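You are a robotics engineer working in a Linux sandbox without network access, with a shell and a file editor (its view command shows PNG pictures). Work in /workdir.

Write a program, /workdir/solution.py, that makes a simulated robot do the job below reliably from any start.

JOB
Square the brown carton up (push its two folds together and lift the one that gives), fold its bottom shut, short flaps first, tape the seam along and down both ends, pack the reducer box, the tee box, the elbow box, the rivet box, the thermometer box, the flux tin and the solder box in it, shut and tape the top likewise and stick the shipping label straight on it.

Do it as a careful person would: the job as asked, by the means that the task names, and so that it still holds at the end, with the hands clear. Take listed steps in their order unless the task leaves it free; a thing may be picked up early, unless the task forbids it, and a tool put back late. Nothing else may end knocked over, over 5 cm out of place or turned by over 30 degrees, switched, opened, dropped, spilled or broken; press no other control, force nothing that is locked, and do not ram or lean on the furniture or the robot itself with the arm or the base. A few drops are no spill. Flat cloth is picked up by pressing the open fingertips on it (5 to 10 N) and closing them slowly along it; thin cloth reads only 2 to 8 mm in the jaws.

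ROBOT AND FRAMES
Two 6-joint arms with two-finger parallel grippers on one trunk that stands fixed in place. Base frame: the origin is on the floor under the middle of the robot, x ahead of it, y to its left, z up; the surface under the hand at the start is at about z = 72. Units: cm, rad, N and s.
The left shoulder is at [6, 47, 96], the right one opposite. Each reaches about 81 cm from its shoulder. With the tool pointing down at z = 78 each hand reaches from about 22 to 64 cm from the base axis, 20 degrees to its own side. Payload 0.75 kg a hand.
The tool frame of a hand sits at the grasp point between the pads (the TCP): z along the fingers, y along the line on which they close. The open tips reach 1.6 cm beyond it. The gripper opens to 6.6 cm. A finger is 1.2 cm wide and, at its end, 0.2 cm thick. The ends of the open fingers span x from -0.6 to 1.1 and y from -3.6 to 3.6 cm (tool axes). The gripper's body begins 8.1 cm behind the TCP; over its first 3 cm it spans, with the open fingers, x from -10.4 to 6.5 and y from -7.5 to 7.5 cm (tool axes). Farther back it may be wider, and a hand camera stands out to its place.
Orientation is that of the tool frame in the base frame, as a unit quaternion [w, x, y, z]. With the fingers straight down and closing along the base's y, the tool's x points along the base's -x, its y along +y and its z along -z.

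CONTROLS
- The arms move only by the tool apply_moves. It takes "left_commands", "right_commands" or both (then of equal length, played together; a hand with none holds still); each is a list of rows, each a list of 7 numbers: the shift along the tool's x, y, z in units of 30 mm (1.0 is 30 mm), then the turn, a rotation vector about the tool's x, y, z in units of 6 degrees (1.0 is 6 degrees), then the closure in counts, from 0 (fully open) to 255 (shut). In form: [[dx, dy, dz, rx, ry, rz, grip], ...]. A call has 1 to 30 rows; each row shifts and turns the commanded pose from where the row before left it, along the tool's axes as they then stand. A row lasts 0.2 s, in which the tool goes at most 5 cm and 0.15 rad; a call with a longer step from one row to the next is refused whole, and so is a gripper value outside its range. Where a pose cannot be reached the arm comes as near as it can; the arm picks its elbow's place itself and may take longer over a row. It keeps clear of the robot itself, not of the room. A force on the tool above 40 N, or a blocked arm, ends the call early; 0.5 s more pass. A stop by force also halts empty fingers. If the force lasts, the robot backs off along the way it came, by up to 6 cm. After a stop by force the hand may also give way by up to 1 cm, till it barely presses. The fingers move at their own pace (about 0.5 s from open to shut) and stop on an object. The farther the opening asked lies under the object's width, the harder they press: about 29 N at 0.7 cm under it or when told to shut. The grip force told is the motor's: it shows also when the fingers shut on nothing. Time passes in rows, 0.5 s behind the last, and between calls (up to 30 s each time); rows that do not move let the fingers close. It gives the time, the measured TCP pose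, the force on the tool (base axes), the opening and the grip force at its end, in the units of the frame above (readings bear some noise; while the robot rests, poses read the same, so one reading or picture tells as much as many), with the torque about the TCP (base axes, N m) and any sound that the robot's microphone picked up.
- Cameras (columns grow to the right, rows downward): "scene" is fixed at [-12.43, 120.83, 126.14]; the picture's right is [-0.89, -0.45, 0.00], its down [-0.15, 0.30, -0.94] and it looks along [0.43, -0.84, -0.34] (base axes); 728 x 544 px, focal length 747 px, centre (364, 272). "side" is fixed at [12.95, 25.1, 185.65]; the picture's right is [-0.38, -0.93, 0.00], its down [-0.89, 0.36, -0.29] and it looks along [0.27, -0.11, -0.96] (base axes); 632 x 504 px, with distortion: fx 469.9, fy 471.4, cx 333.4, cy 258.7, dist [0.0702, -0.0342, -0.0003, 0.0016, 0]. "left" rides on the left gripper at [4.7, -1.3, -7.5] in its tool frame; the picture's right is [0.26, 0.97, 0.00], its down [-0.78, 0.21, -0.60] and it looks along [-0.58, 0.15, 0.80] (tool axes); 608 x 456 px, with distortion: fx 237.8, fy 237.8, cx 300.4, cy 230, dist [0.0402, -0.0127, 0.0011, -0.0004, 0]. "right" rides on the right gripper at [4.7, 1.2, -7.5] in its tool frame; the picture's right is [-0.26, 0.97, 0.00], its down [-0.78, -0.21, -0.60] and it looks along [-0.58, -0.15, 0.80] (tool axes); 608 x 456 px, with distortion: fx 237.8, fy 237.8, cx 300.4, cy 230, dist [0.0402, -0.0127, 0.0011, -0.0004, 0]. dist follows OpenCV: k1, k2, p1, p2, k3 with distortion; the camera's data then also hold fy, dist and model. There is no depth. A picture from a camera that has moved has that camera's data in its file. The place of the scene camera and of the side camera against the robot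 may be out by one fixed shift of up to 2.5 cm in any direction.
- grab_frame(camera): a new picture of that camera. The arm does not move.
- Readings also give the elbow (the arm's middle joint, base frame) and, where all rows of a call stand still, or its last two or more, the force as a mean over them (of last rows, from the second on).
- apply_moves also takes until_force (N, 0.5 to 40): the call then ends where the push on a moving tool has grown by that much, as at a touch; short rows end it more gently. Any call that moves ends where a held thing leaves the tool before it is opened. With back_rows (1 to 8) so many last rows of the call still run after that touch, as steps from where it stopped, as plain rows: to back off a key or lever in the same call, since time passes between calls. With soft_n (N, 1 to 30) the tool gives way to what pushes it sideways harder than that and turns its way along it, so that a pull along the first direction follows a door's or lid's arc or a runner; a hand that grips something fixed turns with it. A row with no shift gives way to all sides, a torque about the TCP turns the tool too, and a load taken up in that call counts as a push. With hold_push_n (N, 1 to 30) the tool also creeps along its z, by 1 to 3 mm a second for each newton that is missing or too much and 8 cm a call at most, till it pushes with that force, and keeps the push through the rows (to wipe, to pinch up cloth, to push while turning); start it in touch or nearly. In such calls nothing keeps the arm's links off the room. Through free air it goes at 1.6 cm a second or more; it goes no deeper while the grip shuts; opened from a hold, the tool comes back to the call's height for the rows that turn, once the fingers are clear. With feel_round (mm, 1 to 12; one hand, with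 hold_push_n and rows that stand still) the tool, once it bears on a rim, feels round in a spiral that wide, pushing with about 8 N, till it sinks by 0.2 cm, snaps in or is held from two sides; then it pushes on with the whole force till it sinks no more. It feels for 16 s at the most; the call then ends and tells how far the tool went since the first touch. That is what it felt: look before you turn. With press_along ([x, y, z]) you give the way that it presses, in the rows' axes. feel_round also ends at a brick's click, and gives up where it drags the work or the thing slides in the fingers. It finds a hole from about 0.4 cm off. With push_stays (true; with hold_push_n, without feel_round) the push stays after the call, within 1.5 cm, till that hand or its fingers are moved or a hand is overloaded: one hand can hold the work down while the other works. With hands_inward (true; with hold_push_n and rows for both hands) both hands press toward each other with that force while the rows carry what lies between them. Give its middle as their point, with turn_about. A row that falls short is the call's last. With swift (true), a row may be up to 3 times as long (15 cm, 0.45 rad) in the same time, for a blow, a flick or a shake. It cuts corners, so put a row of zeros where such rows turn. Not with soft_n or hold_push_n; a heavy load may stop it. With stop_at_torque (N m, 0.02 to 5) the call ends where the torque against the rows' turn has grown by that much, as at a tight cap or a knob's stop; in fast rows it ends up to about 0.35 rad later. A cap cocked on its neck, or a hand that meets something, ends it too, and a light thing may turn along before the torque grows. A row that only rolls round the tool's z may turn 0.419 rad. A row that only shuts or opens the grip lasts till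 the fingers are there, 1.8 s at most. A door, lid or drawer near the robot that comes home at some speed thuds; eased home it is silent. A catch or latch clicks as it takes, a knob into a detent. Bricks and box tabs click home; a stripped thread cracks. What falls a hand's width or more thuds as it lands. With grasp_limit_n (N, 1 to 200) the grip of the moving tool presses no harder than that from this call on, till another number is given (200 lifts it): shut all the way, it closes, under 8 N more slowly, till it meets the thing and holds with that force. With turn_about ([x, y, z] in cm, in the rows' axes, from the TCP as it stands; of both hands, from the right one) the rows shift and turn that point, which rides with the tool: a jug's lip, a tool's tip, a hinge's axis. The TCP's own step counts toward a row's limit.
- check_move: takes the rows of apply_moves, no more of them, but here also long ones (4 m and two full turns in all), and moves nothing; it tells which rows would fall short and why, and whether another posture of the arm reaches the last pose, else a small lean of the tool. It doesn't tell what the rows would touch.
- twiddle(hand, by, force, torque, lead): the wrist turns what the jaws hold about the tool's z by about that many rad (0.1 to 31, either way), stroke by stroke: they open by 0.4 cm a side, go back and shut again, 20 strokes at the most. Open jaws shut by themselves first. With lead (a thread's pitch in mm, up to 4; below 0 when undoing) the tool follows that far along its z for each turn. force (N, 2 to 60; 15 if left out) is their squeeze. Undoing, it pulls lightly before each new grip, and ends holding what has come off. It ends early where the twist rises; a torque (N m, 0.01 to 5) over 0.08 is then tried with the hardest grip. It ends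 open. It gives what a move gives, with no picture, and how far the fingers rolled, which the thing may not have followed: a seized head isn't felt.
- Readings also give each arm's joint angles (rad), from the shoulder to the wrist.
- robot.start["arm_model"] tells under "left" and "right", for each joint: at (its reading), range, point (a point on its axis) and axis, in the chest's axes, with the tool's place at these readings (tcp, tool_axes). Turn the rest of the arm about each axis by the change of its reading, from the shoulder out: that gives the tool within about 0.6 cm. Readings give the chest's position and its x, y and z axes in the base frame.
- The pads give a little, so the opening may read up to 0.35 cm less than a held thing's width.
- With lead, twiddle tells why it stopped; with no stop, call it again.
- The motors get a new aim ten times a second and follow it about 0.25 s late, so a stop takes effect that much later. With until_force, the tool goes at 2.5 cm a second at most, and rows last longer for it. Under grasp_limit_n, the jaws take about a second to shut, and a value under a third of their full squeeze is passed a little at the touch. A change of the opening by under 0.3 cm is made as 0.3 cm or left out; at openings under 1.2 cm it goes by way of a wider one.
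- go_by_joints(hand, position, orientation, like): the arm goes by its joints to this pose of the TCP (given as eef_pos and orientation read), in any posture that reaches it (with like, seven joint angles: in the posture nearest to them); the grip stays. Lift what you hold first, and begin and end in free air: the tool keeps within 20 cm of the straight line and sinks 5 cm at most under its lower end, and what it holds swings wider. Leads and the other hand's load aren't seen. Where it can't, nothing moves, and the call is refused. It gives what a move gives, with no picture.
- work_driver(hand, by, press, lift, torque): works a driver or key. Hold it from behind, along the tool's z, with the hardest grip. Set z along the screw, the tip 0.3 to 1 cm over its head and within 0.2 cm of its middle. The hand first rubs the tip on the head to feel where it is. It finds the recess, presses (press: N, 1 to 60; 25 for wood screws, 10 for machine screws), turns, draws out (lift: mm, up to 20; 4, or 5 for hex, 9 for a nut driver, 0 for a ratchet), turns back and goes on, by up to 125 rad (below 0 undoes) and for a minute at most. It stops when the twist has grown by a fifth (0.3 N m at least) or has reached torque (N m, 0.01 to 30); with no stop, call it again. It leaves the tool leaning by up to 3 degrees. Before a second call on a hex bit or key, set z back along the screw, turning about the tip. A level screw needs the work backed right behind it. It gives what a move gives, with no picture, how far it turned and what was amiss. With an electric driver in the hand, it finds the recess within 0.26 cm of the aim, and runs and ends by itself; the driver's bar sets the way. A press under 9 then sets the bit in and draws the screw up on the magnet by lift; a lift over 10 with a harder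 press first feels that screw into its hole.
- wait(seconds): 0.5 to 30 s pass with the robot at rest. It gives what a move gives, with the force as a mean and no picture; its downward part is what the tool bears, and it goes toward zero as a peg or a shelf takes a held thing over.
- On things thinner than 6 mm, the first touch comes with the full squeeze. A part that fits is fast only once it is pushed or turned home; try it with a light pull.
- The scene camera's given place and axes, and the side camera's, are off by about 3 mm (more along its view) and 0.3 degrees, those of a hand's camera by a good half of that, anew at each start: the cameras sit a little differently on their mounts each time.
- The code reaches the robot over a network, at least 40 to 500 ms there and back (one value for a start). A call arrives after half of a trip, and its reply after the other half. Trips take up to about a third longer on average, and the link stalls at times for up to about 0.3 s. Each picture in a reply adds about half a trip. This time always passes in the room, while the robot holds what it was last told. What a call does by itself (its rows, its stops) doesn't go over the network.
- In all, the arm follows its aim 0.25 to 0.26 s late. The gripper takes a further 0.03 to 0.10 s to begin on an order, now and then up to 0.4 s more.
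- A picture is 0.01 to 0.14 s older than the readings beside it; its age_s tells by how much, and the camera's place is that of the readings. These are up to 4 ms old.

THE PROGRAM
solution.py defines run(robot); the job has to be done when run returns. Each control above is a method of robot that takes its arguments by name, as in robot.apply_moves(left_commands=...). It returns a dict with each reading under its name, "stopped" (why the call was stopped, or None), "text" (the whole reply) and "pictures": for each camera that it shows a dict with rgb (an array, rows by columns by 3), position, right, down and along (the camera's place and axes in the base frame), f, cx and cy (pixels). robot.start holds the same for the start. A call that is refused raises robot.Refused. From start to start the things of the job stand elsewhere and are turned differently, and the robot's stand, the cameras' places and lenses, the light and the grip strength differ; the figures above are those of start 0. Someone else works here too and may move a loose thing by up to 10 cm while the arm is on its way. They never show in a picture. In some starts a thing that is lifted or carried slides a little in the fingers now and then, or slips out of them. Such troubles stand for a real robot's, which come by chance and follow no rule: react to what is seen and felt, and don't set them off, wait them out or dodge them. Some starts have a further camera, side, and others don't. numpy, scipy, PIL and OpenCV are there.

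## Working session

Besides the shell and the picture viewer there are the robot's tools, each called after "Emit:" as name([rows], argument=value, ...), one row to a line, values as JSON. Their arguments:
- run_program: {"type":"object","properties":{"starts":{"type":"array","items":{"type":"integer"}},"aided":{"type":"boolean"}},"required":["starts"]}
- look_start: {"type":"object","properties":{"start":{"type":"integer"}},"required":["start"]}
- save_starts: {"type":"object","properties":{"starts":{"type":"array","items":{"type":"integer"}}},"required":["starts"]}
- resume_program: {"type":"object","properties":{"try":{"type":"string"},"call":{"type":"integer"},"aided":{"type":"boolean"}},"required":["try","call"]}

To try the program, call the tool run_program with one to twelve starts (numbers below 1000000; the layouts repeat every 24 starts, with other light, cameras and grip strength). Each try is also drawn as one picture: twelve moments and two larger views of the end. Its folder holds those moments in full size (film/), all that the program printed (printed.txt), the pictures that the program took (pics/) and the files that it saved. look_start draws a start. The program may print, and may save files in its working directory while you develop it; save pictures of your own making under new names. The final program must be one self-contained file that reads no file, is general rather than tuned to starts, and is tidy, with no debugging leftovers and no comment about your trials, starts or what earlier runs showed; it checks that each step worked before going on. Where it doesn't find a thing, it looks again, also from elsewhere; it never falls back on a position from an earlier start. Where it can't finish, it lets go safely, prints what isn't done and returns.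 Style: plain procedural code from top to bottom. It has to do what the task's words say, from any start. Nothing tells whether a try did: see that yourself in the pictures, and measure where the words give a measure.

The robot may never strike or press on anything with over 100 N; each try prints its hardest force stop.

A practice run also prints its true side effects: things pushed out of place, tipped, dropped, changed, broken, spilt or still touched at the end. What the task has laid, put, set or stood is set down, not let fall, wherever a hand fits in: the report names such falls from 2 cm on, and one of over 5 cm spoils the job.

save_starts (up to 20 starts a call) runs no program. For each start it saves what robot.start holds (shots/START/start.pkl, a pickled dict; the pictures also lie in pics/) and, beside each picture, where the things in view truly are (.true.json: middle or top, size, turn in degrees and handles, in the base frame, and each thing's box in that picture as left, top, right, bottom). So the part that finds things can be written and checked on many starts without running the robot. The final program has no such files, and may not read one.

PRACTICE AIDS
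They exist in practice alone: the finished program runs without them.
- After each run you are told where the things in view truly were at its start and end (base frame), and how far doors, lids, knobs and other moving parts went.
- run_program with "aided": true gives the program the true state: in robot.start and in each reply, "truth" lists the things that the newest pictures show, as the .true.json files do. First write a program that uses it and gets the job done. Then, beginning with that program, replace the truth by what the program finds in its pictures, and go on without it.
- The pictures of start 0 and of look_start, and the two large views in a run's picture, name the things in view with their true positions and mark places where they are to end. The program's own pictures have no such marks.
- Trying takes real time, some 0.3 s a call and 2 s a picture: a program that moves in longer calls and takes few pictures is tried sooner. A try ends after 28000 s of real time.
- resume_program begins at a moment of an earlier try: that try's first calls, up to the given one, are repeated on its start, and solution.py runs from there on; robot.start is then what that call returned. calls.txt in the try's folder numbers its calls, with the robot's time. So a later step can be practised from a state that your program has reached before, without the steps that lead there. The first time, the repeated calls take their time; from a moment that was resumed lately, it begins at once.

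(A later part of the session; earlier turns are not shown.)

```bash
cd /workdir && cat dev/src/70_carton.py
```

```text
# ---------------------------------------------------------------- squaring the carton up

FLAT_HEIGHT, LANDING = 1.3, -0.6


def at_left_fold(pose, line, inward, height, tilt=23, force=NO_FORCE):
    """The left hand's aim at the flat carton's left fold, on a line along it; the force is in the carton's axes."""
    return corner_at(placed((inward - 20.5, line, TABLE + height), pose), leaning(pose[2], tilt), 0, turn(Z, pose[2]) @ force)


def at_right_fold(pose, line, inward, height, force=NO_FORCE):
    """The open right hand with one fingertip hooked over the right fold, and the other at a height over the carton."""
    R = turn(X, 14) @ turn(Z, -35) @ leaning(180, 0, 90)
    hook = vec(21.05 - inward, line + 0.3, TABLE + height - 0.8)
    return tips_at(placed(hook + OPEN / 2 * R[:, 1], pose), turn(Z, pose[2]) @ R, OPEN, turn(Z, pose[2]) @ force)


def waist_lever(poses, line):
    """The longer of the levers with which a push between the folds works on the arms' first joints."""
    across = np.column_stack([-sin(poses[:, 2]), cos(poses[:, 2])])
    return np.max([((poses[:, :2] - shoulder[:2]) * across).sum(1) + line for shoulder in SHOULDER.values()], 0)


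def squaring_costs(poses, line):
    """How badly the flat carton lies at each pose for the hands to come down beside its folds."""
    blocks = blocks_of(set(S.things) - {"carton"})
    frames = [(vec(x, y, 0), turn(Z, yaw)) for x, y, yaw in poses]
    outline = block_points((-20.5, -13.6, TABLE + 0.5), (20.5, 13.6, TABLE + 0.6))[::2]
    costs = 3 * np.maximum(0.8 - room(outline, frames, blocks), 0) ** 2
    for hand, aim in zip(HANDS, (at_left_fold(0 * Z, line, LANDING, 0.45), at_right_fold(0 * Z, line, LANDING, FLAT_HEIGHT))):
        points = aim.p + hand_points(hand, aim.opening) @ aim.R.T
        free = room(points[points[:, 2] < TABLE + 9], frames, blocks)
        costs += 0.6 * np.maximum(1.4 - free, 0) ** 2 + 4 * np.maximum(0.4 - free, 0) ** 2
    x, y, yaw = poses.T
    cramped = np.maximum(39 + 0.2 * (yaw + 90) - x, 0) + 0.5 * np.maximum(y - 8, 0)
    return costs + 0.6 * cramped + 0.3 * np.maximum(waist_lever(poses, line) - 33, 0) + 0.02 * np.abs(x - 41)


def plan_squaring():
    """The best pose for the flat carton, whether it has to be moved there, and the line to push along."""
    pose = S.things["carton"]
    poses = np.vstack([pose, grid(np.arange(39, 48), pose[1] + span(8, 0.5), -90 + span(8, 4))])
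    lines = (-4.0, -3.0, -1.5)
    costs = np.array([squaring_costs(poses, line) + 0.02 * line for line in lines])
    best = poses[costs.min(0).argmin()]
    note("   squaring", pose, costs[:, 0], "best", best, costs.min().round(2))  #D
    return best, costs[:, 0].min() > costs.min() + 0.6, lines[costs[:, 0].argmin()]


def drag_flat_carton(goal):
    """Slides the flat carton to a pose under the fingertips of both hands."""
    start = S.things["carton"]

    def press(hand, share, height, force=0):
        points = [placed((15 * MIRROR[hand], 0, TABLE + 1 + 0.3 * MIRROR[hand] + height), start + s * (goal - start))
                  for s in (share, 0, 1)]
        way = (points[2] - points[1]) / (norm(points[2] - points[1]) + 1) * (0 < share)
        return tips_at(points[0], leaning(40 * MIRROR[hand], 10), 0, force * (0.4 * way - Z))

    sprung = S.sizes["carton"][2]
    for hand in HANDS:
        travel(hand, press(hand, 0, 8 + sprung), press(hand, 0, 0), press(hand, 1, 0))
    move(free=True, **{hand: press(hand, 0, 2.5 + sprung) for hand in HANDS})
    move(step=1, **{hand: [press(hand, 0, 0)] + [press(hand, share, 0, 6) for share in (0, 0.02, 0.5, 1)]
                    + [press(hand, 1, 0.5), press(hand, 1, 6 + sprung)] for hand in HANDS})


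def place_flat_carton():
    """Brings the flat carton to where there is room, and the hands over its folds. Returns the line to push along."""
    goal, must_move, line = plan_squaring()
    drift = np.zeros(3)
    for drags in range(4):
        if must_move:
            drag_flat_carton(goal - drift)
        pose = goal if must_move else S.things["carton"]
        travel("left", at_left_fold(pose, line, LANDING, 8), at_left_fold(pose, line, 7, 1.5, 44))
        travel("right", at_right_fold(pose, line, LANDING, 10 + S.sizes["carton"][2]), at_right_fold(pose, line, 10, 17))
        if S.sizes["carton"][2]:
            check(not see_tube(), "the carton does not lie as it did")
        else:
            see_flat_things()
        drift += np.clip(0.5 * (S.things["carton"] - pose), -0.8, 0.8) * must_move
        goal, must_move, line = plan_squaring()
        if not must_move:
            break
    return line


def square_up():
    """Pushes the two folds together and lifts the right one, till the carton lies as a square tube."""
    line = place_flat_carton()
    pose = S.things["carton"]
    squeeze = min(28, 880 / waist_lever(pose[None], line)[0])

    def lower(height, inward=0, force=0):
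        return dict(left=at_left_fold(pose, line, LANDING, 0.47 + height, force=-force * Z),
                    right=at_right_fold(pose, line, LANDING + inward, FLAT_HEIGHT + height, -force * Z))

    def lift(*stages):
        """Each stage is the angle of the short walls, the squeeze and the right hand's downward push."""
        ways = {"left": [], "right": []}
        for angle, force, down in stages:
            slide, up = np.interp(angle, (35, 70), (LANDING, 7)), np.interp(angle, (22, 35, 80), (0, 0.4, 1.1))
            ways["left"].append(at_left_fold(pose, line, slide + up * cos(angle), 0.47 + up + high["left"],
                                             np.interp(angle, (50, 80), (23, 44)), force * X - Z * (angle < 30)))
            ways["right"].append(at_right_fold(pose, line, 17 * (1 - cos(angle)) - slide, 0.7 + 17 * sin(angle) + high["right"],
                                               -force * X - down * Z))
        move(step=0.8, **ways)
        overshoot = (measured("left").p - aimed("left").p - measured("right").p + aimed("right").p) @ heading(pose[2])
        note("   overshoot", stages[-1], round(overshoot, 1)); peek("side") if 2 < stages[-1][0] < 60 else 0  #D
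        if overshoot < -1.3 and stages[-1][0] > 2:
            lift((2, 10, 0), (2, 0, 0))
        check(overshoot < 2.5, "a finger has slipped off the carton's fold")
        check(overshoot > -1.3, "the carton does not give")

    sprung = S.sizes["carton"][2]
    move(free=True, **lower(5 + sprung))
    move(free=True, **lower(2 + sprung))
    settle(*HANDS)
    move(step=0.6, **lower(0, force=2))
    move(step=0.3, **lower(0, 1.5, 2))
    high = {hand: np.clip(measured(hand).p[2] - aimed(hand).p[2], -0.4, 0.3) for hand in HANDS}
    note("   felt", high)  #D
    if not S.failures: experiment(pose, line, high, squeeze)  #D
    lift((2, 6, 1), (2, 12, 0))
    lift((4, 14, -1), (4, squeeze, -1), (4, squeeze, -1), (7, squeeze, -1), (7, squeeze, -1), (12, squeeze, 0), (22, 18, 3))
    lift((35, 10, 4), (50, 7, 4))
    lift((65, 5, 5), (80, 4, 7), (90, 3, 12))
    S.stance, S.flaps, S.carton = LYING, [0, 0, 0, 0], vec(*placed((-1.6, 0, 0), pose)[:2], pose[2] + 180)
    del S.things["carton"]
    move(step=1.5, left=[shifted(aimed("left"), out * heading(S.carton[2]) + up * Z) for out, up in ((0.5, 1.5), (2, 10))])
    see_carton()


def on_carton(aim, pose=None):
    """An aim, given in the axes of the carton from the middle of its upper face, in the base frame."""
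    pose = S.carton if pose is None else pose
    top = S.stance.height + (HALF_WIDTH + CARD if S.stance.tilt else HALF_HEIGHT)
    axes = turn(Z, pose[2])
    return Aim(placed(aim.p + top * Z, pose), axes @ aim.R, aim.opening, (aim.push.reshape(2, 3) @ axes.T).ravel())


def crease_force(angle, radius, torque, rest=0):
    """The force that holds a flap at an angle, at a radius from its crease."""
    yielding = (rest + 4.9) / 0.573
    return torque / radius * np.clip((angle - rest) / (yielding - rest), 0, 1) * np.interp(angle, (90, 120), (1, 0.6))


def in_carton(point):
    """A point of the base frame in the axes of the carton."""
    return (point - on_carton(Aim(0 * Z, np.eye(3))).p) @ turn(Z, S.carton[2])


def tips_of(hand):
    """Where a hand's fingertips are, in the axes of the carton."""
    return in_carton(backed(measured(hand), -1.6).p)


def pinning(hand, height, force=0):
    """Fingertips on the upper wall of the lying tube, which they keep from springing flat."""
    point, R, opening = (7 * X, leaning(180, 45), 4) if hand == "left" else (1.5 * Y, leaning(-30, 40), 6)
    return on_carton(tips_at(point + (height + 0.4) * Z, R, opening, force * (0.5 * X - Z)))


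def pin(hand):
    travel(hand, pinning(hand, 4), pinning(hand, 0))
    move(step=1, **{hand: [pinning(hand, 0.3), pinning(hand, 0, 16 if hand == "left" else 22)]})
    check(abs(tips_of(hand)[2]) < 1.5, "the carton does not stand square")


def unpin(hand):
    aim = aimed(hand)
    move(step=1.5, **{hand: [shifted(aim, 0 * Z), shifted(aim, 6 * Z - 2 * MIRROR[hand] * heading(S.carton[2]))]})


def lock_square():
    """Folds one short flap into the tube, which keeps it from springing flat again."""
    hinge = vec(HALF_LENGTH + CARD, HALF_HEIGHT - CARD, -7.7)

    def fold(angle, away=0):
        inward = -X * cos(angle) - Y * sin(angle)
        point = hinge + 6 * (Y * cos(angle) - X * sin(angle)) - away * inward
        return on_carton(tips_at(point, leaning(-180 + 0.38 * angle, 75), 0, inward * crease_force(angle, 6, 27) * (away == 0)))

    for hand, other in (HANDS, HANDS[::-1]):
        pin(hand)
        unpin(other)
    travel("left", fold(-10, 2), fold(0), fold(110))
    see_carton()
    angle = -10
    for _ in range(3):
        move(step=1, left=[fold(a) for a in np.linspace(angle, 110, 9)])
        see_carton(100, 0, 0, 0)
        angle = azimuth_of(tips_of("left") - hinge) % 360 - 90
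        note("   lock angle", round(angle))  #D
        if angle > 100:
            break
    check(90 < angle < 140, "the short flap does not fold in")
    move(step=1.5, left=[fold(a, 0.3) for a in (85, 65, 45, 25)] + [fold(0, 1), fold(-10, 4)])
    unpin("right")


def square_and_lock():
    if not (S.failures and see_tube()):
        square_up()
        lock_square()
        check(see_tube(), "the carton has sprung back")


# ---------------------------------------------------------------- turning the carton

def carry_round(stance, goal, grips):
    """Squeezes the end walls at these points and turns the carton a quarter turn away from the robot."""
    corners = np.array([o + a * u + b * v for o, u, v in carton_faces(S.stance, S.flaps) for a in (0, 1) for b in (0, 1)])
    corners -= S.stance.height * Z
    slants = {}

    def hold(hand, middle, axes, out=0, force=0, slant=None):
        to_wall, forward = slant or slants[hand]
        inward, pointing = MIRROR[hand] * X, -Y * sin(forward) - Z * cos(forward)
        R = frame(sin(to_wall) * inward + cos(to_wall) * pointing, np.cross(inward, pointing))
        point = vec(0, *grips[hand]) - (HALF_LENGTH + CARD + out) * inward
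        return corner_at(middle + axes @ point, axes @ R, 3.8, force * axes @ inward)

    def standing(up=0):
        return vec(*S.carton[:2], S.stance.height + up), turn(Z, S.carton[2])

    def path():
        half = (S.carton + goal) / 2
        steps = [standing(1.5)]
        for angle in range(0, 91, 15):
            height = TABLE + 2 - (corners @ turn(X, angle).T)[:, 2].min()
            steps.append((vec(*(half + (goal - half) * angle / 90)[:2], height), turn(Z, goal[2]) @ turn(X, angle)))
        return steps + [(vec(*goal[:2], stance.height - 0.1), steps[-1][1])]

    def whole_way(hand, slant=None):
        return [hold(hand, *standing(7), 3.5, slant=slant)] + [hold(hand, *step, slant=slant) for step in path()]

    def merit(hand, slant):
        aims = whole_way(hand, slant)
        free = room(hand_points(hand, 3.8), aims + [shifted(aims[0], -7 * Z)], surroundings()).min()
        return min(ease(hand, aims), 0.3) + 0.1 * min(free, 1.5) - 0.003 * norm(vec(*slant) - (53, 45))

    for hand in HANDS:
        slants[hand] = max(itertools.product((50, 54, 60), (45, 35, 55, 25)), key=partial(merit, hand))
        note("   slant", hand, slants[hand], round(merit(hand, slants[hand]), 2))  #D
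        travel(hand, *whole_way(hand))
    confirm_carton()
    move(free=True, **{hand: hold(hand, *standing(), 2) for hand in HANDS})
    move(step=0.7, **{hand: [hold(hand, *standing(), 0.5), hold(hand, *standing(), 0, 12)] for hand in HANDS})
    move(step=1.7, spin=0.1, **{hand: [hold(hand, *step, 0, 12) for step in path()] for hand in HANDS})
    middle, axes = path()[-1]
    move(step=1, **{hand: hold(hand, middle, axes, 2.5) for hand in HANDS})
    move(**{hand: hold(hand, middle + 9 * Z, axes, 5) for hand in HANDS})


def tip_over(stance, flaps, goal, grips):
    """Tips the carton into the next stance, in which its upper flaps are as given."""
    def has_tipped(place, reach):
        views = overview()
        fits = [(state, *fit_carton(views, state, place, angles, reach)) for state, angles in ((S.stance, S.flaps), (stance, flaps))]
        note("   tipped?", [round(fit[3], 2) for fit in fits])  #D
        S.stance, S.carton, S.flaps, share = max(fits, key=lambda fit: fit[3] - 0.2 * bool(fit[0].tilt))
        compare_carton(S.carton, S.flaps, share)  #D
        return S.stance == stance

    if not (S.failures and has_tipped(S.carton, 11)):
        carry_round(stance, goal, grips)
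        check(has_tipped(goal, 5), "the carton does not tip over")


def stand_up():
    tip_over(BOTTOM_UP, ((40, 68), 0, 0, 0), free_spot(39, -1, 90), {"left": (2, -1), "right": (2, 1)})


# ---------------------------------------------------------------- folding the flaps

def on_flap(out, angle, radius, away):
    """A point off the outer face of the flap on the side `out`, and that face's normal."""
    normal = out * cos(angle) + Z * sin(angle)
    hinge = out * vec(HALF_LENGTH, HALF_WIDTH, 0)
    return hinge + radius * (Z * cos(angle) - out * sin(angle)) + (CARD + away) * normal, normal


def at_short_flap(hand, angle, away=0, rest=0):
    """Shut fingertips on the short flap at that hand's end."""
    radius = np.interp(angle, (-10, 0, 40, 60, 120), (7, 6.5, 7, 6.6, 5.2))
    point, normal = on_flap(-MIRROR[hand] * X, angle, radius, away + 0.15)
    tilt = np.interp(angle, (0, 60, 130), (32, 22, 10))
    R = leaning(180, tilt, -90) if hand == "left" else leaning(0, tilt)
    return on_carton(tips_at(point - CARD * Z, R, 0, -normal * crease_force(angle, radius, 27, rest) * (away == 0)))


def astride_edge(point, outward, height, away=0, force=0):
    """The open left hand with one fingertip outside a wall, and the other on the flap that folds from it."""
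    R = leaning(azimuth_of(outward) + 180, 15, -90)
    middle = point + (away - OPEN / 2 * cos(15)) * outward + (height - OPEN / 2 * sin(15)) * Z
    return on_carton(tips_at(middle, R, OPEN, -force * Z))


def astride_left_end(height, away=0, force=0):
    return astride_edge(vec(HALF_LENGTH + CARD, 1.5, 0), X, height, away, force)


def astride_far_side(height, away=0, force=0):
    return astride_edge(vec(1, -HALF_WIDTH - CARD, 0), -Y, height, away, force)


def pinching_far_flap(angle, radius, opening, inward=0, force=0, x=-7):
    """The right hand's fingers on both faces of the far flap."""
    fold = turn(-X, angle)
    R = fold @ leaning(0, np.interp(radius, (4.5, 10), (15, 30)))
    return on_carton(tips_at(vec(x, -HALF_WIDTH, 0) + fold @ vec(0, inward - CARD / 2, radius), R, opening, -force * Z))


def over_far_flap(angle, up=0):
    """The left fingers' flank on the far flap's edge, which it pushes straight down, so that the carton does not slide."""
    edge, face = on_flap(-Y, angle, FLAP, 0)[0], on_flap(-Y, angle, FLAP - 2.2, 0)[0]
    R = leaning(200, 58)
    tip = vec(7.5, edge[1] - 2.2, max(edge[2] - 0.5, face[2]) + up)
    return on_carton(tips_at(tip - 0.6 * R[:, 0], R, 0, -6 * Z * (up == 0)))


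def pinching_near_flap(height, opening, outward=0, force=0, pose=None):
    return on_carton(tips_at(vec(-7, HALF_WIDTH + CARD / 2 + outward, height), leaning(0, 20), opening, -force * Z), pose)


def pressing_near_flap(angle, away=0, force=0):
    point, normal = on_flap(Y, angle, 6.7, away)
    R = leaning(-90, np.interp(angle, (0, 90), (35, 25)))
    return on_carton(corner_at(point, R, 0, -normal * (force + crease_force(angle, 6.7, 38)) * (away == 0)))


def leeway():
    """How far outside a wall a fingertip comes down to hold it."""
    return 1.3 + 0.4 * S.failures


def fold_short_flaps():
    """Folds both short flaps; the left hand stays on its flap and holds the carton."""
    fresh = S.flaps[0] < 30
    travel("right", backed(at_short_flap("right", -10, 1), 4), at_short_flap("right", 112),
           pinching_far_flap(0, 10, 4), pinching_far_flap(50, 0, 4))
    later = astride_left_end(8, leeway()), astride_left_end(0), over_far_flap(48, 3), over_far_flap(90)
    if fresh:
        travel("left", backed(at_short_flap("left", -10, 1), 4), at_short_flap("left", 112), *later)
    else:
        travel("left", *later)
    confirm_carton()
    angles = [0, 20, 40, 60, 80] + ([100, 118] if S.flaps[2] < 10 else [92])
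    move(step=2, free=True, right=at_short_flap("right", -10, 1),
         left=at_short_flap("left", -10, 1) if fresh else astride_left_end(5, leeway()))
    if fresh:
        move(step=1, left=[at_short_flap("left", a) for a in angles], right=[at_short_flap("right", a) for a in angles[:4]])
        move(step=2, left=[at_short_flap("left", 85, rest=62), at_short_flap("left", 58, 0.5), at_short_flap("left", 58, 3),
                           astride_left_end(8, leeway()), astride_left_end(5, leeway())])
    move(step=1, left=[astride_left_end(2, leeway(), 2), astride_left_end(-0.3, leeway(), 5), astride_left_end(-0.3, 0, 5)])
    check(tips_of("left")[2] < -0.2, "the left short flap does not go down")
    move(step=1, right=[at_short_flap("right", min(a, 108)) for a in angles[4 * fresh:]])
    S.flaps[:2] = 90, 90
    move(step=2.5, right=[at_short_flap("right", 85, rest=57), at_short_flap("right", 54, 0.5), at_short_flap("right", 54, 4),
                          on_carton(tips_at(vec(-7, -3, 10.5), leaning(0, 30), 5)), pinching_far_flap(0, 10.5, 5)])
    see_carton(90, (10, 90), *S.flaps[2:])
    check(S.flaps[1] > 35, "the right short flap does not stay in")


def fold_far_flap():
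    """Pinches the far long flap at its crease and starts it over the short ones; the left hand presses it home."""
    splay = 0.4 + 5.6 * sin(S.flaps[2])
    move(step=2.5, free=True, right=[pinching_far_flap(0, 10.5, 5, splay), pinching_far_flap(0, 7, 5, splay),
                                     pinching_far_flap(0, 4, 4, 0.4)])
    settle("right")
    move(step=1, right=pinching_far_flap(0, -0.2, 2.6, 0.4, 4))
    move(rest=3, right=pinching_far_flap(0, -0.2, 0, force=4))
    check(0.1 < opening_of("right") < 0.6 and tips_of("right")[2] < 0.9, "the fingers have missed the far flap")
    move(step=0.5, spin=0.08, right=[pinching_far_flap(angle, -0.2, 0, force=3) for angle in (20, 40, 51)])
    check(opening_of("right") < 1.2, "the far flap jams on the short ones")
    S.flaps[:3] = 90, 90, 48
    move(step=2.5, left=[astride_left_end(2, 0.8), astride_left_end(11, 0.8)])
    move(free=True, left=over_far_flap(50, 4))
    move(step=0.7, left=[over_far_flap(50, 0.5), over_far_flap(54)])
    peek("side", "scene")  #D
    move(rest=2, right=pinching_far_flap(50, 0.3, 1.4))
    out = [pinching_far_flap(51, radius, opening, x=x)
           for radius, opening, x in ((1.7, 1.6, -7.4), (3, 2.6, -7.8), (4.8, 4, -8.3), (5, 4, -17))]
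    move(step=1.5, right=out + [shifted(out[-1], 8 * Z - 2 * heading(S.carton[2]))])
    peek("side")  #D
    move(step=0.8, left=[over_far_flap(angle) for angle in (65, 78, 93)])
    check(tips_of("left")[2] < 2, "the far flap does not go down")
    move(step=1.5, left=[over_far_flap(70, 0.3), over_far_flap(48, 0.5), over_far_flap(48, 4)])
    move(left=shifted(aimed("left"), vec(0, 8, 4)))


def fold_first_flaps():
    """Folds the short flaps and, over them, the far long flap."""
    if S.failures:
        see_carton((0, 88), (0, 88), (-12, 60), S.flaps[3])
    if S.flaps[2] < 35:
        fold_short_flaps()
        fold_far_flap()
        see_carton(85, 85, (2, 62), S.flaps[3])
        check(S.flaps[2] > 35, "the far flap does not stay over the short ones")


def turn_for_taping():
    """Takes the carton by its near flap and turns it so that the tape gun can run along the seam."""
    goal = free_spot(39, 2, 150)
    splay = -8 * sin(S.flaps[3])
    travel("right", pinching_near_flap(11, 5, 0.7 * splay), pinching_near_flap(3, 5), pinching_near_flap(3, 5, pose=goal))
    confirm_carton()
    move(free=True, right=[pinching_near_flap(10, 5, 0.7 * splay), pinching_near_flap(3, 5, 0.5 * splay)])
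    move(rest=3, right=pinching_near_flap(3, 0))
    check(0.1 < opening_of("right") < 0.9, "the fingers have missed the near flap")
    move(step=1.5, spin=0.09, right=[pinching_near_flap(3.2, 0, pose=pose) for pose in np.linspace(S.carton, goal, 6)[1:]]
         + [pinching_near_flap(3, 0, force=3, pose=goal)])
    S.carton = goal


def fold_near_flap():
    """Folds the near long flap while the left hand holds the far one and the carton."""
    if S.failures:
        see_carton(85, 85, (30, 62), (-12, 60))
    rest = S.flaps[3]
    if rest > 35:
        return
    turn_for_taping()
    travel("left", astride_far_side(9, leeway()), astride_far_side(0))
    see_carton(85, 85, (30, 62), rest / 2)
    move(step=1.2, left=[astride_far_side(8, leeway()), astride_far_side(5, leeway(), 2),
                         astride_far_side(0.2, leeway(), 9), astride_far_side(0.1, 0, 8)])
    check(tips_of("left")[2] < 0.6, "the far flap does not go down")
    S.flaps[2] = 88
    move(rest=2, right=Aim(*aimed("right")[:2], 4))
    move(right=backed(aimed("right"), 8))
    travel("right", backed(pressing_near_flap(rest - 8, 1), 4), pressing_near_flap(90))
    move(free=True, right=pressing_near_flap(rest - 8, 1))
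    move(step=1, right=[pressing_near_flap(angle) for angle in np.linspace(rest + 2, 75, 5)] + [pressing_near_flap(92, force=3)])
    move(step=2, right=[pressing_near_flap(60, 0.3), pressing_near_flap(40, 2), backed(pressing_near_flap(30, 4), 12)],
         left=[astride_far_side(3, 0.8), astride_far_side(8, 0.8), shifted(astride_far_side(8, 0.8), vec(-5, 12, 3))])
    see_carton(85, 85, (30, 62), (2, 62))
    check(S.flaps[3] > 35, "the near flap does not stay in")
```

```bash
cd /workdir && cat dev/devtools.py; cat dev/build.py; cat dev/src/60_table.py
```

```text
# ---- development only
import pickle,glob,os,time,sys
np.set_printoptions(precision=1,suppress=True,linewidth=200,legacy='1.25')
DEV=SimpleNamespace(n=0,move=0,clock=0,T={},fresh=[],first=0,pic=0,t0=time.process_time(),dry=False)
def note(*a):
    with open('log.txt','a') as f: print(' '.join(' '.join(map(str,a)).replace('[ ','[').replace('. ',' ').replace('.]',']').split()).replace('[ ','['),file=f)
class Spy:
    def __init__(s,r): s.r=r; s.start=r.start; s.Refused=r.Refused; s.take(r.start)
    def take(s,g):
        if g.get('truth'):
            DEV.fresh=[t['name'].replace('brown carton ','') for t in g['truth']]; DEV.T.update(zip(DEV.fresh,g['truth']))
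    def __getattr__(s,k):
        def f(**a):
            DEV.n+=1; g=getattr(s.r,k)(**a); s.take(g)
            if 'clock' in g: DEV.move,DEV.clock=DEV.n,g['clock']
            if k=='grab_frame' and not DEV.dry:
                c=a['camera']; DEV.pic+=1; os.makedirs('v',exist_ok=True); P=dict(g['pictures'][c]); cv2.imwrite(f'v/{DEV.n:03d}_{c}.png',P.pop('rgb')[...,::-1])
                pickle.dump(dict(pic=P,T={k:DEV.T[k] for k in DEV.fresh},S=state_of(),who=callers()),open(f'v/{DEV.n:03d}_{c}.pkl','wb'))
            return g
        return f
def state_of():
    d={k:v for k,v in vars(S).items() if k!='robot'}; d['reply']={k:v for k,v in S.reply.items() if k not in('pictures','truth','arm_model')}; d.pop('view',0); d['grip']=tuple(d['grip']) if 'grip' in d else (0,0)
    d['stance']=S.stance and tuple(S.stance); d['arm']={h:SimpleNamespace(**{**vars(a),'put_back':None}) for h,a in S.arm.items()}; return d
def callers():
    f=sys._getframe(); out=[]
    while f: out.append((f.f_code.co_name,f.f_lineno)); f=f.f_back
    skip=('go_by_joints','callers','f','report','play','audit','move','travel','settle','set_fingers','flip_wrist','look','overview','peek','roll','see_carton','confirm_carton','compare_carton','run','<module>','<listcomp>')
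    names=[n for n,l in out]; out=[o for o in out[:names.index('run') if 'run' in names else None] if o[0] not in skip]
    return f'{out[0][0]}:{out[0][1]}' if out else ''
def report(rows):
    s=f"[{DEV.n} {S.reply['clock']:.0f}] {callers()}"
    for h in rows:
        m,a=measured(h),aimed(h); s+=f" {h[0]} p{m.p} d{m.p-a.p} a{np.degrees(norm(rotvec_of(m.R@a.R.T))):.0f} F{np.round(S.reply[h+'_wrist_force'])} o{opening_of(h):.2f}"
    if S.reply['stopped']: s+=' STOP '+S.reply['stopped'][11:110]
    for l in S.reply['text'].split('\n'):
        if 'out of reach' in l: s+=' SHORT '+l[:5]+l[57:170]
        if 'heard' in l: s+=' '+l
    note(s)
def audit(rows):
    if not S.things: return
    n=max(map(len,rows.values())); P={h:[Aim(*tool_pose(h,rows[h][min(i,len(rows[h])-1)].q)) if h in rows else aimed(h) for i in range(n)] for h in HANDS}
    for h,v in rows.items():
        pts=hand_points(h,v[-1].opening); o=HANDS[h=='left']; Q=np.array([r.q for r in v])-joint_offsets(h,S.errors[h]); m=np.minimum(Q-LOWEST,HIGHEST-Q)
        if m.min()<0.02: note(f'   LIMIT {callers()} {h} joint {m.min(0).argmin()+1} {m.min():.2f}')
        if np.abs(Q[:,4]).min()<0.1 and len(Q)>1: note(f'   SINGULAR {callers()} {h} {np.abs(Q[:,4]).min():.2f}')
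        if Q[:,2].min()<0.3: note(f'   STRETCH {callers()} {h} {Q[:,2].min():.2f}')
        W=np.array([a.p-HAND_LENGTH*a.R[:,2] for a in P[h]]); w=gap_to_block(W,(-40,-65,0),(17,65,83))
        if w.min()<6: note(f'   BODY {callers()} {h}',W[w.argmin()],round(w.min(),1))
        G={k:room(pts,P[h],blocks_of([k])).min() for k in S.things if k!='carton'}; G['fixed']=room(pts,P[h],surroundings(S.things)[1:]).min()
        G['hand']=min(room(pts,[a],hand_blocks(o,b))[0] for a,b in zip(P[h],P[o]))
        for k,g in G.items():
            if g<0.3 and not(k=='fixed' and S.arm[h].load and g>-4.5) and not(k=='label feeder' and g>-0.2 and 'label' in callers()) and not(k=='tape board' and 'gun' in callers()) and not(k=='tape gun' and callers().startswith('take_gun')) and not(k in ITEMS and g<-1.2 and callers().startswith('pack')): note(f'   CLEAR {callers()} {h} {k} {g:.1f}')
def true_carton():
    T,F=DEV.T,DEV.fresh
    if 'brown carton' not in T: return None
    c=T['brown carton']; C=vec(*c['centre']); ex=heading(c['yaw']); O=None
    if 'back wall' in F and 'brown carton' in F: O=(C+vec(*T['back wall']['centre']))/2
    elif 'left wall' in F and 'right wall' in F: O=(vec(*T['left wall']['centre'])+vec(*T['right wall']['centre']))/2
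    elif 'left wall' in F: O=vec(*T['left wall']['centre'])+12.175*ex
    elif 'right wall' in F: O=vec(*T['right wall']['centre'])-12.175*ex
    return O,c['yaw']%180
def truth_line():
    return ' '.join(f"{k.replace(' flap','').replace('bottom','b').replace('top','t')}={DEV.T[k]['now']:.0f}" for k in sorted(DEV.fresh) if 'now' in DEV.T[k] and abs(DEV.T[k]['now'])>1.5 and k not in('back wall','right wall'))
def peek(*cams):
    for c in cams: S.robot.grab_frame(camera=c)
    if DEV.fresh: note(f'   [{DEV.n}] truth',true_carton(),truth_line())
def compare_carton(pose,angles,share):
    t=true_carton() if DEV.fresh else None
    note(f'   [{DEV.n}] SEEN {callers()}',pose,np.round(angles),f'{share:.2f} moved',pose-S.carton,*(('err',vec(*(pose-t[0])[:2],wrap(pose[2]-t[1],180)),'z',round(t[0][2],2),truth_line()) if t and t[0] is not None else ()))
def compare_things():
    s=f'   [{DEV.n}] THINGS'
    for k,p in S.things.items():
        t=DEV.T.get({'carton':'brown carton','tape gun':'red tape gun','label feeder':'shipping label'}.get(k,k))
        if t and (k=='carton' or DEV.n<30):
            c=vec(*t['centre'])+8.5*heading(t['yaw'])*(k=='carton'); s+=f" {k.split()[0]}{vec(*(p-c)[:2],wrap(p[2]-t['yaw']-90*(k=='label feeder'),180))}"
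    note(s,'missing',[k for k in ITEMS if k not in S.things])
def compare_grip(x):
    s=f'   [{DEV.n}] GRIP'
    if 'red tape gun' in DEV.fresh:
        t=DEV.T['red tape gun']; m=measured('right'); c=(vec(*t['centre'])-m.p)@m.R; d=(vec(*t['centre'])-t['handles'][0])@m.R
        s+=f" true centre {c} pivot {-np.degrees(np.arctan2(d[2],d[0])):.0f}"
    note(s,'seen centre',S.grip.p,'x',x); true_roller(True)
def true_roller(have=False):
    if DEV.dry or not have or 'red tape gun' not in DEV.fresh: return
    t=DEV.T['red tape gun']; c=vec(*t['centre']); d=unit(c-t['handles'][0]); R=measured('right').R
    n=unit(np.cross(d,-R[:,1])); a=np.arctan2(1.8,9.3); w=np.cross(n,d); u=d*np.cos(a)-w*np.sin(a); v=np.cross(n,u); r=c+14.2*u-5.1*v
    T=true_carton()
    if T and T[0] is not None: note('   TRUE roller',(r-T[0]-5.05*Z)@turn(Z,T[1]),'model',roller_place())
def compare_gun(p):
    if 'red tape gun' in DEV.fresh: t=DEV.T['red tape gun']; note('   gun err',p-vec(*t['centre'][:2],t['yaw']))
def compare_item(k,p):
    if k in DEV.fresh: t=DEV.T[k]; note('   item err',k,vec(*(p[:2]-t['centre'][:2]),wrap(p[2]-t['yaw'],180)))
def compare_packed(k):
    if DEV.T and not DEV.dry:
        peek('left'); note('   PACKED',[(n.split()[0],in_carton(vec(*DEV.T[n]['centre'])),round(wrap(DEV.T[n]['yaw']-S.carton[2],180)),round(DEV.T[n].get('tilt',0))) for n in ITEMS if n in DEV.fresh and n not in S.things][-3:])
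def true_label():
    if 'shipping label' in DEV.fresh:
        t=DEV.T['shipping label']; note('   LABEL',in_carton(vec(*t['centre'])),'yaw',round(wrap(t['yaw']+90-true_carton()[1],180),1),'tilt',t.get('tilt'))
def checkpoint(number,words):
    if number==0 and S.robot.start['clock']>0:
        r=S.robot.start
        for f in sorted(glob.glob('/workdir/runs/*/ck/*.pkl'),key=os.path.getmtime)[::-1]:
            if f.endswith(f"_{r['clock']:.1f}.pkl"):
                K=pickle.load(open(f,'rb'))
                if np.abs(np.subtract(K['S']['reply']['left_eef_pos'],r['left_eef_pos'])).max()<0.5:
                    vars(S).update(K['S']); S.stance=S.stance and Stance(*S.stance); S.grip=Grip(*getattr(S,'grip',(0,0))); DEV.first,DEV.n,DEV.T=K['number'],K['move'],K['T']; DEV.move,DEV.clock=DEV.n,r['clock']
                    DEV.first=[w for w,_ in STEPS].index(K['words']) if K['words']!='end' else K['number']; note('RESUMED',f); break
        else: raise SystemExit('no checkpoint')
    if number<DEV.first: return False
    note(f'CHECKPOINT {number} {words} call {DEV.move} cpu {time.process_time()-DEV.t0:.0f}')
    if not DEV.dry:
        os.makedirs('ck',exist_ok=True); pickle.dump(dict(S=state_of(),number=number,words=words,move=DEV.move,T=DEV.T),open(f'ck/{number:02d}_{DEV.move}_{DEV.clock:.1f}.pkl','wb'))
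    return number<STOP_AT

def experiment(pose,line,high,squeeze):
    if DEV.dry or not EXPERIMENT: return
    def L(tilt,roll,h=0,F=0,down=1):
        R=leaning(pose[2],tilt,roll); w=0.6 if roll==0 else 0.25; lead=-R[:,0] if roll==0 else R[:,1]*np.sign(R[:,1]@heading(pose[2]))
        return tips_at(placed((LANDING-20.5,line,TABLE+2*w*sin(tilt)+high['left']+h),pose)-w*lead,R,0,turn(Z,pose[2])@(F*X-down*Z))
    def Rr(a,F,down): return at_right_fold(pose,line,17*(1-cos(a))-LANDING,0.7+17*sin(a)+high['right'],-F*X-down*Z)
    last=(23,0)
    for tilt,roll in ((23,0),(31,0),(17,0),(31,-90),(24,-90),(23,0)):
        a=L(tilt,roll); free=room(hand_points('left',0),[a],blocks_of(set(S.things)-{'carton'})).min()
        if free<0.2: note('   EXP skip',tilt,roll,round(free,1)); continue
        if (tilt,roll)!=last:
            move(step=1.5,left=[L(*last,0,0,0),L(*last,7,0,0),L(tilt,roll,7,0,0),L(tilt,roll,2,0,0)],right=Rr(2,0,1),free=False); move(step=0.6,left=L(tilt,roll,0,0,2))
        last=tilt,roll; out=[]
        move(step=0.8,left=L(tilt,roll,0,6),right=Rr(2,6,1))
        for ang,F in ((4,11),(4,17),(4,24),(7,24),(7,17)):
            move(step=0.8,rest=2,left=L(tilt,roll,0,F),right=Rr(ang,F,-1)); S.robot.grab_frame(camera='side'); T=DEV.T
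            out.append(f"{T['left wall']['now']:.1f}/{T['back wall']['centre'][2]-72:.2f}")
        move(step=0.8,left=[L(tilt,roll,0,8),L(tilt,roll,0,0)],right=[Rr(2,8,1),Rr(2,0,1)]); S.robot.grab_frame(camera='side')
        note('   EXP',tilt,roll,*out,'rest',round(DEV.T['left wall']['now'],1),'free',round(free,1))
EXPERIMENT=True
# build.py [stop_at | final]
import glob,sys,re
src=''.join(open(f).read()+'\n' for f in sorted(glob.glob('/workdir/dev/src/*.py')))
src=re.sub(r'\n{4,}','\n\n\n',src).rstrip()+'\n'
arg=sys.argv[1] if len(sys.argv)>1 else '99'
if arg=='final': out=''.join(l for l in src.splitlines(True) if not l.rstrip().endswith('#D'))
else: out=src+open('/workdir/dev/devtools.py').read()+f'STOP_AT={arg}\n'
open('/workdir/solution.py','w').write(out); compile(out,'solution.py','exec'); print(len(out.splitlines()),'lines')

# ---------------------------------------------------------------- what stands where

DISC = ((5.35, 2.2), (4.2, 4.2), (2.2, 5.35))
GUN_PARTS = [(ROLL - vec(a, b, 2.9), ROLL + vec(a, b, 2.7)) for a, b in DISC] + [
    (HANDLE - vec(6.15, 1.1, 1.7), HANDLE + vec(6.15, 1.1, 1.7)), (vec(10, -6.3, -2.9), vec(15.4, -2.5, 2.7))]
LOOKOUTS = [((38, -14, 106), (42, -14), 0), ((28, -32, 102), (44, -18), 20), ((48, -22, 99), (43, -8), 60),
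            ((33, -16, 97), (45, -30), -55), ((50, -38, 104), (43, -20), -90), ((42, -44, 100), (46, -40), 10)]


def parts_of(name):
    """The blocks, in its own axes, that stand for a thing on the table."""
    if name == "tape gun":
        return [(low + GUN_LIES * Z, high + GUN_LIES * Z) for low, high in GUN_PARTS]
    if name == "label feeder":
        return [((-1.8, -6, TABLE), (8.6, 6, LABEL_LIES)), ((-5.7, -3.8, LABEL_LIES - 0.2), (0, 3.8, LABEL_LIES))]
    length, width, height = S.sizes[name]
    return [((-length / 2, -width / 2, TABLE), (length / 2, width / 2, BOARD + height))]


def blocks_of(names):
    return [(vec(*S.things[name][:2], 0), turn(Z, S.things[name][2]), low, high)
            for name in names if name in S.things for low, high in parts_of(name)]


def level_at(place):
    """The height of the board or table at a place."""
    return BOARD if gaps(vec(*place[:2], TABLE + 0.5), blocks_of(["order board", "tape board"])) < 0 else TABLE


def carton_blocks(pose, flaps):
    blocks = []
    for o, u, v in carton_faces(S.stance, flaps):
        axes = turn(Z, pose[2]) @ np.column_stack([unit(u), unit(v), unit(np.cross(u, v))])
        blocks.append((placed(o, pose), axes, (0, 0, -0.2), (norm(u), norm(v), 0.2)))
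    return blocks


def surroundings(without=()):
    """Blocks for the table, the robot, what stands at the back of the table, and the loose things."""
    fixed = [((0, -90, 0), (99, 90, TABLE)), ((-40, -65, 0), (17, 65, 83)), ((S.back, -25, 0), (99, 10, 77)),
             ((S.back + 4, -8, 0), (99, 75, 85)), ((S.back + 9, -8, 0), (99, 75, 98))]
    return [(0 * Z, np.eye(3), *block) for block in fixed] + blocks_of(set(S.things) - set(without))


def obstacles():
    return surroundings() + (carton_blocks(S.carton, S.flaps) if S.stance else [])


def lookout(hand, place, target, swing):
    """A pose from which a hand's camera sees a place on the table; all three are given for the right hand."""
    mirror = vec(1, MIRROR[hand], 1)
    p = mirror * place
    return Aim(p, frame(mirror * vec(*target, TABLE) - p - 7.5 * Z, heading(90 + swing * MIRROR[hand])) @ turn(Y, 12))


def park(hand):
    """Takes a hand up and aside, out of the way and out of the overview."""
    travel(hand, Aim(vec(30, -42 * MIRROR[hand], 103), leaning(20 * MIRROR[hand], 10)))


def overview():
    return [look(S.overview)]


def survey():
    """Looks at the table from several places, which calibrates arms and cameras, and finds the things."""
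    hand_views, views = [], []
    for place, target, swing in LOOKOUTS:
        goals = {hand: postures(hand, *lookout(hand, place, target, swing)[:2])[0] for hand in HANDS}
        play({hand: [Row(q, OPEN, np.zeros(6)) for q in joint_rows(hand, S.arm[hand].q, goals[hand])] for hand in HANDS})
        hand_views += [look(hand) for hand in HANDS]
        views = views or overview()
    views += overview()
    S.things = calibrate(views[1:], hand_views)
    views[0].R, views[0].t = views[1].R, views[1].t
    for hand in HANDS:
        S.arm[hand].q = true_joints(hand)
    board = S.things["tape board"]
    gun = find_gun(views, board, 22)
    label = find_label(views, vec(*board[:2], board[2] + 90), 20, LABEL_LIES)
    check(gun is not None and label is not None, "the tape gun or the label is not to be seen")
    S.things.update({"tape gun": gun, "label feeder": label})
    for name in ITEMS:
        pose, certainty = find_item(name, S.sizes[name], views + hand_views[-4::2], S.things["order board"], 19)
        if certainty > 0.62:
            S.things[name], S.back = pose, max(S.back, pose[0] + 5)
    compare_things()  #D


def see_flat_things():
    """Finds the flat carton and the boards anew."""
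    views = overview()
    things = np.array(list(find_flat_things(views).values()))
    for window in (8, 5, 4):
        misfit = match_outlines(views[0], things, window)
        things = least_squares(lambda x: misfit(None, x.reshape(3, 3)), things.ravel(), things.ravel(),
                               np.tile([3, 3, 5], 3), window / 4).reshape(3, 3)
    S.things["carton"] = things[0]
    compare_things()  #D


def see_tube():
    """Finds the lying carton however far it has sprung back, and tells whether it stands square."""
    flat = S.things.pop("carton", None)
    pose = S.carton if flat is None else vec(*placed((-5, 0, 0), flat)[:2], flat[2] + 180)
    views = overview()
    fits = {fold: fit_carton(views, LYING._replace(fold=fold), pose, [55 * (fold > 80), 0, 0, 0], 15 if S.failures else 9)
            for fold in (2, 18, 32, 88)}
    fold = max(fits, key=lambda fold: fits[fold][2])
    note("   TUBE", fold, fits[fold][0], [round(fit[2], 2) for fit in fits.values()], true_carton(), truth_line())  #D
    S.carton, S.flaps, _ = fits[fold]
    S.stance = LYING if fold > 80 else None
    if not S.stance:
        S.things["carton"] = vec(*placed((-8.5, 0, 0), S.carton)[:2], S.carton[2] - 180)
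        S.sizes["carton"] = *FLAT_THINGS["carton"], 17 * sin(fold - 2)
    return fold > 80


def see_carton(*flaps):
    """Finds the carton anew; each flap is given by its angle or by the range in which it may be."""
    flaps = flaps or S.flaps
    S.view = look(S.overview)
    pose, angles, share = fit_carton([S.view], S.stance, S.carton, flaps)
    if share < 0.45 or norm(pose[:2] - S.carton[:2]) > 2.8:
        pose, angles, share = max((pose, angles, share), fit_carton([S.view], S.stance, S.carton, flaps, 11), key=lambda fit: fit[2])
    compare_carton(pose, angles, share)  #D
    check(share > 0.25, "the carton is not where it should be")
    S.carton, S.flaps = pose, angles


def confirm_carton():
    """Looks whether the carton still stands where the hands are about to take it."""
    before = S.carton
    see_carton()
    check(norm((S.carton - before) * vec(1, 1, 0.2)) < 3, "the carton has moved")


def footprint_gap(pose, length, width):
    """The distance from the boards of a rectangle on the table."""
    outline = block_points((-length / 2, -width / 2, TABLE + 0.5), (length / 2, width / 2, TABLE + 0.6))
    return gaps(placed(outline, pose), blocks_of(["order board", "tape board"])).min()


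def free_spot(x, y, azimuth):
    """The place nearest to x, y at which the carton stands well clear of the boards."""
    def cost(pose):
        return norm((pose - (x, y, azimuth)) * vec(1.5, 1, 0)) + 4 * max(0, 2.5 - footprint_gap(pose, 25, 18))
    return min(grid(x + span(2, 1), y + span(10, 0.5), [azimuth]), key=cost)
```

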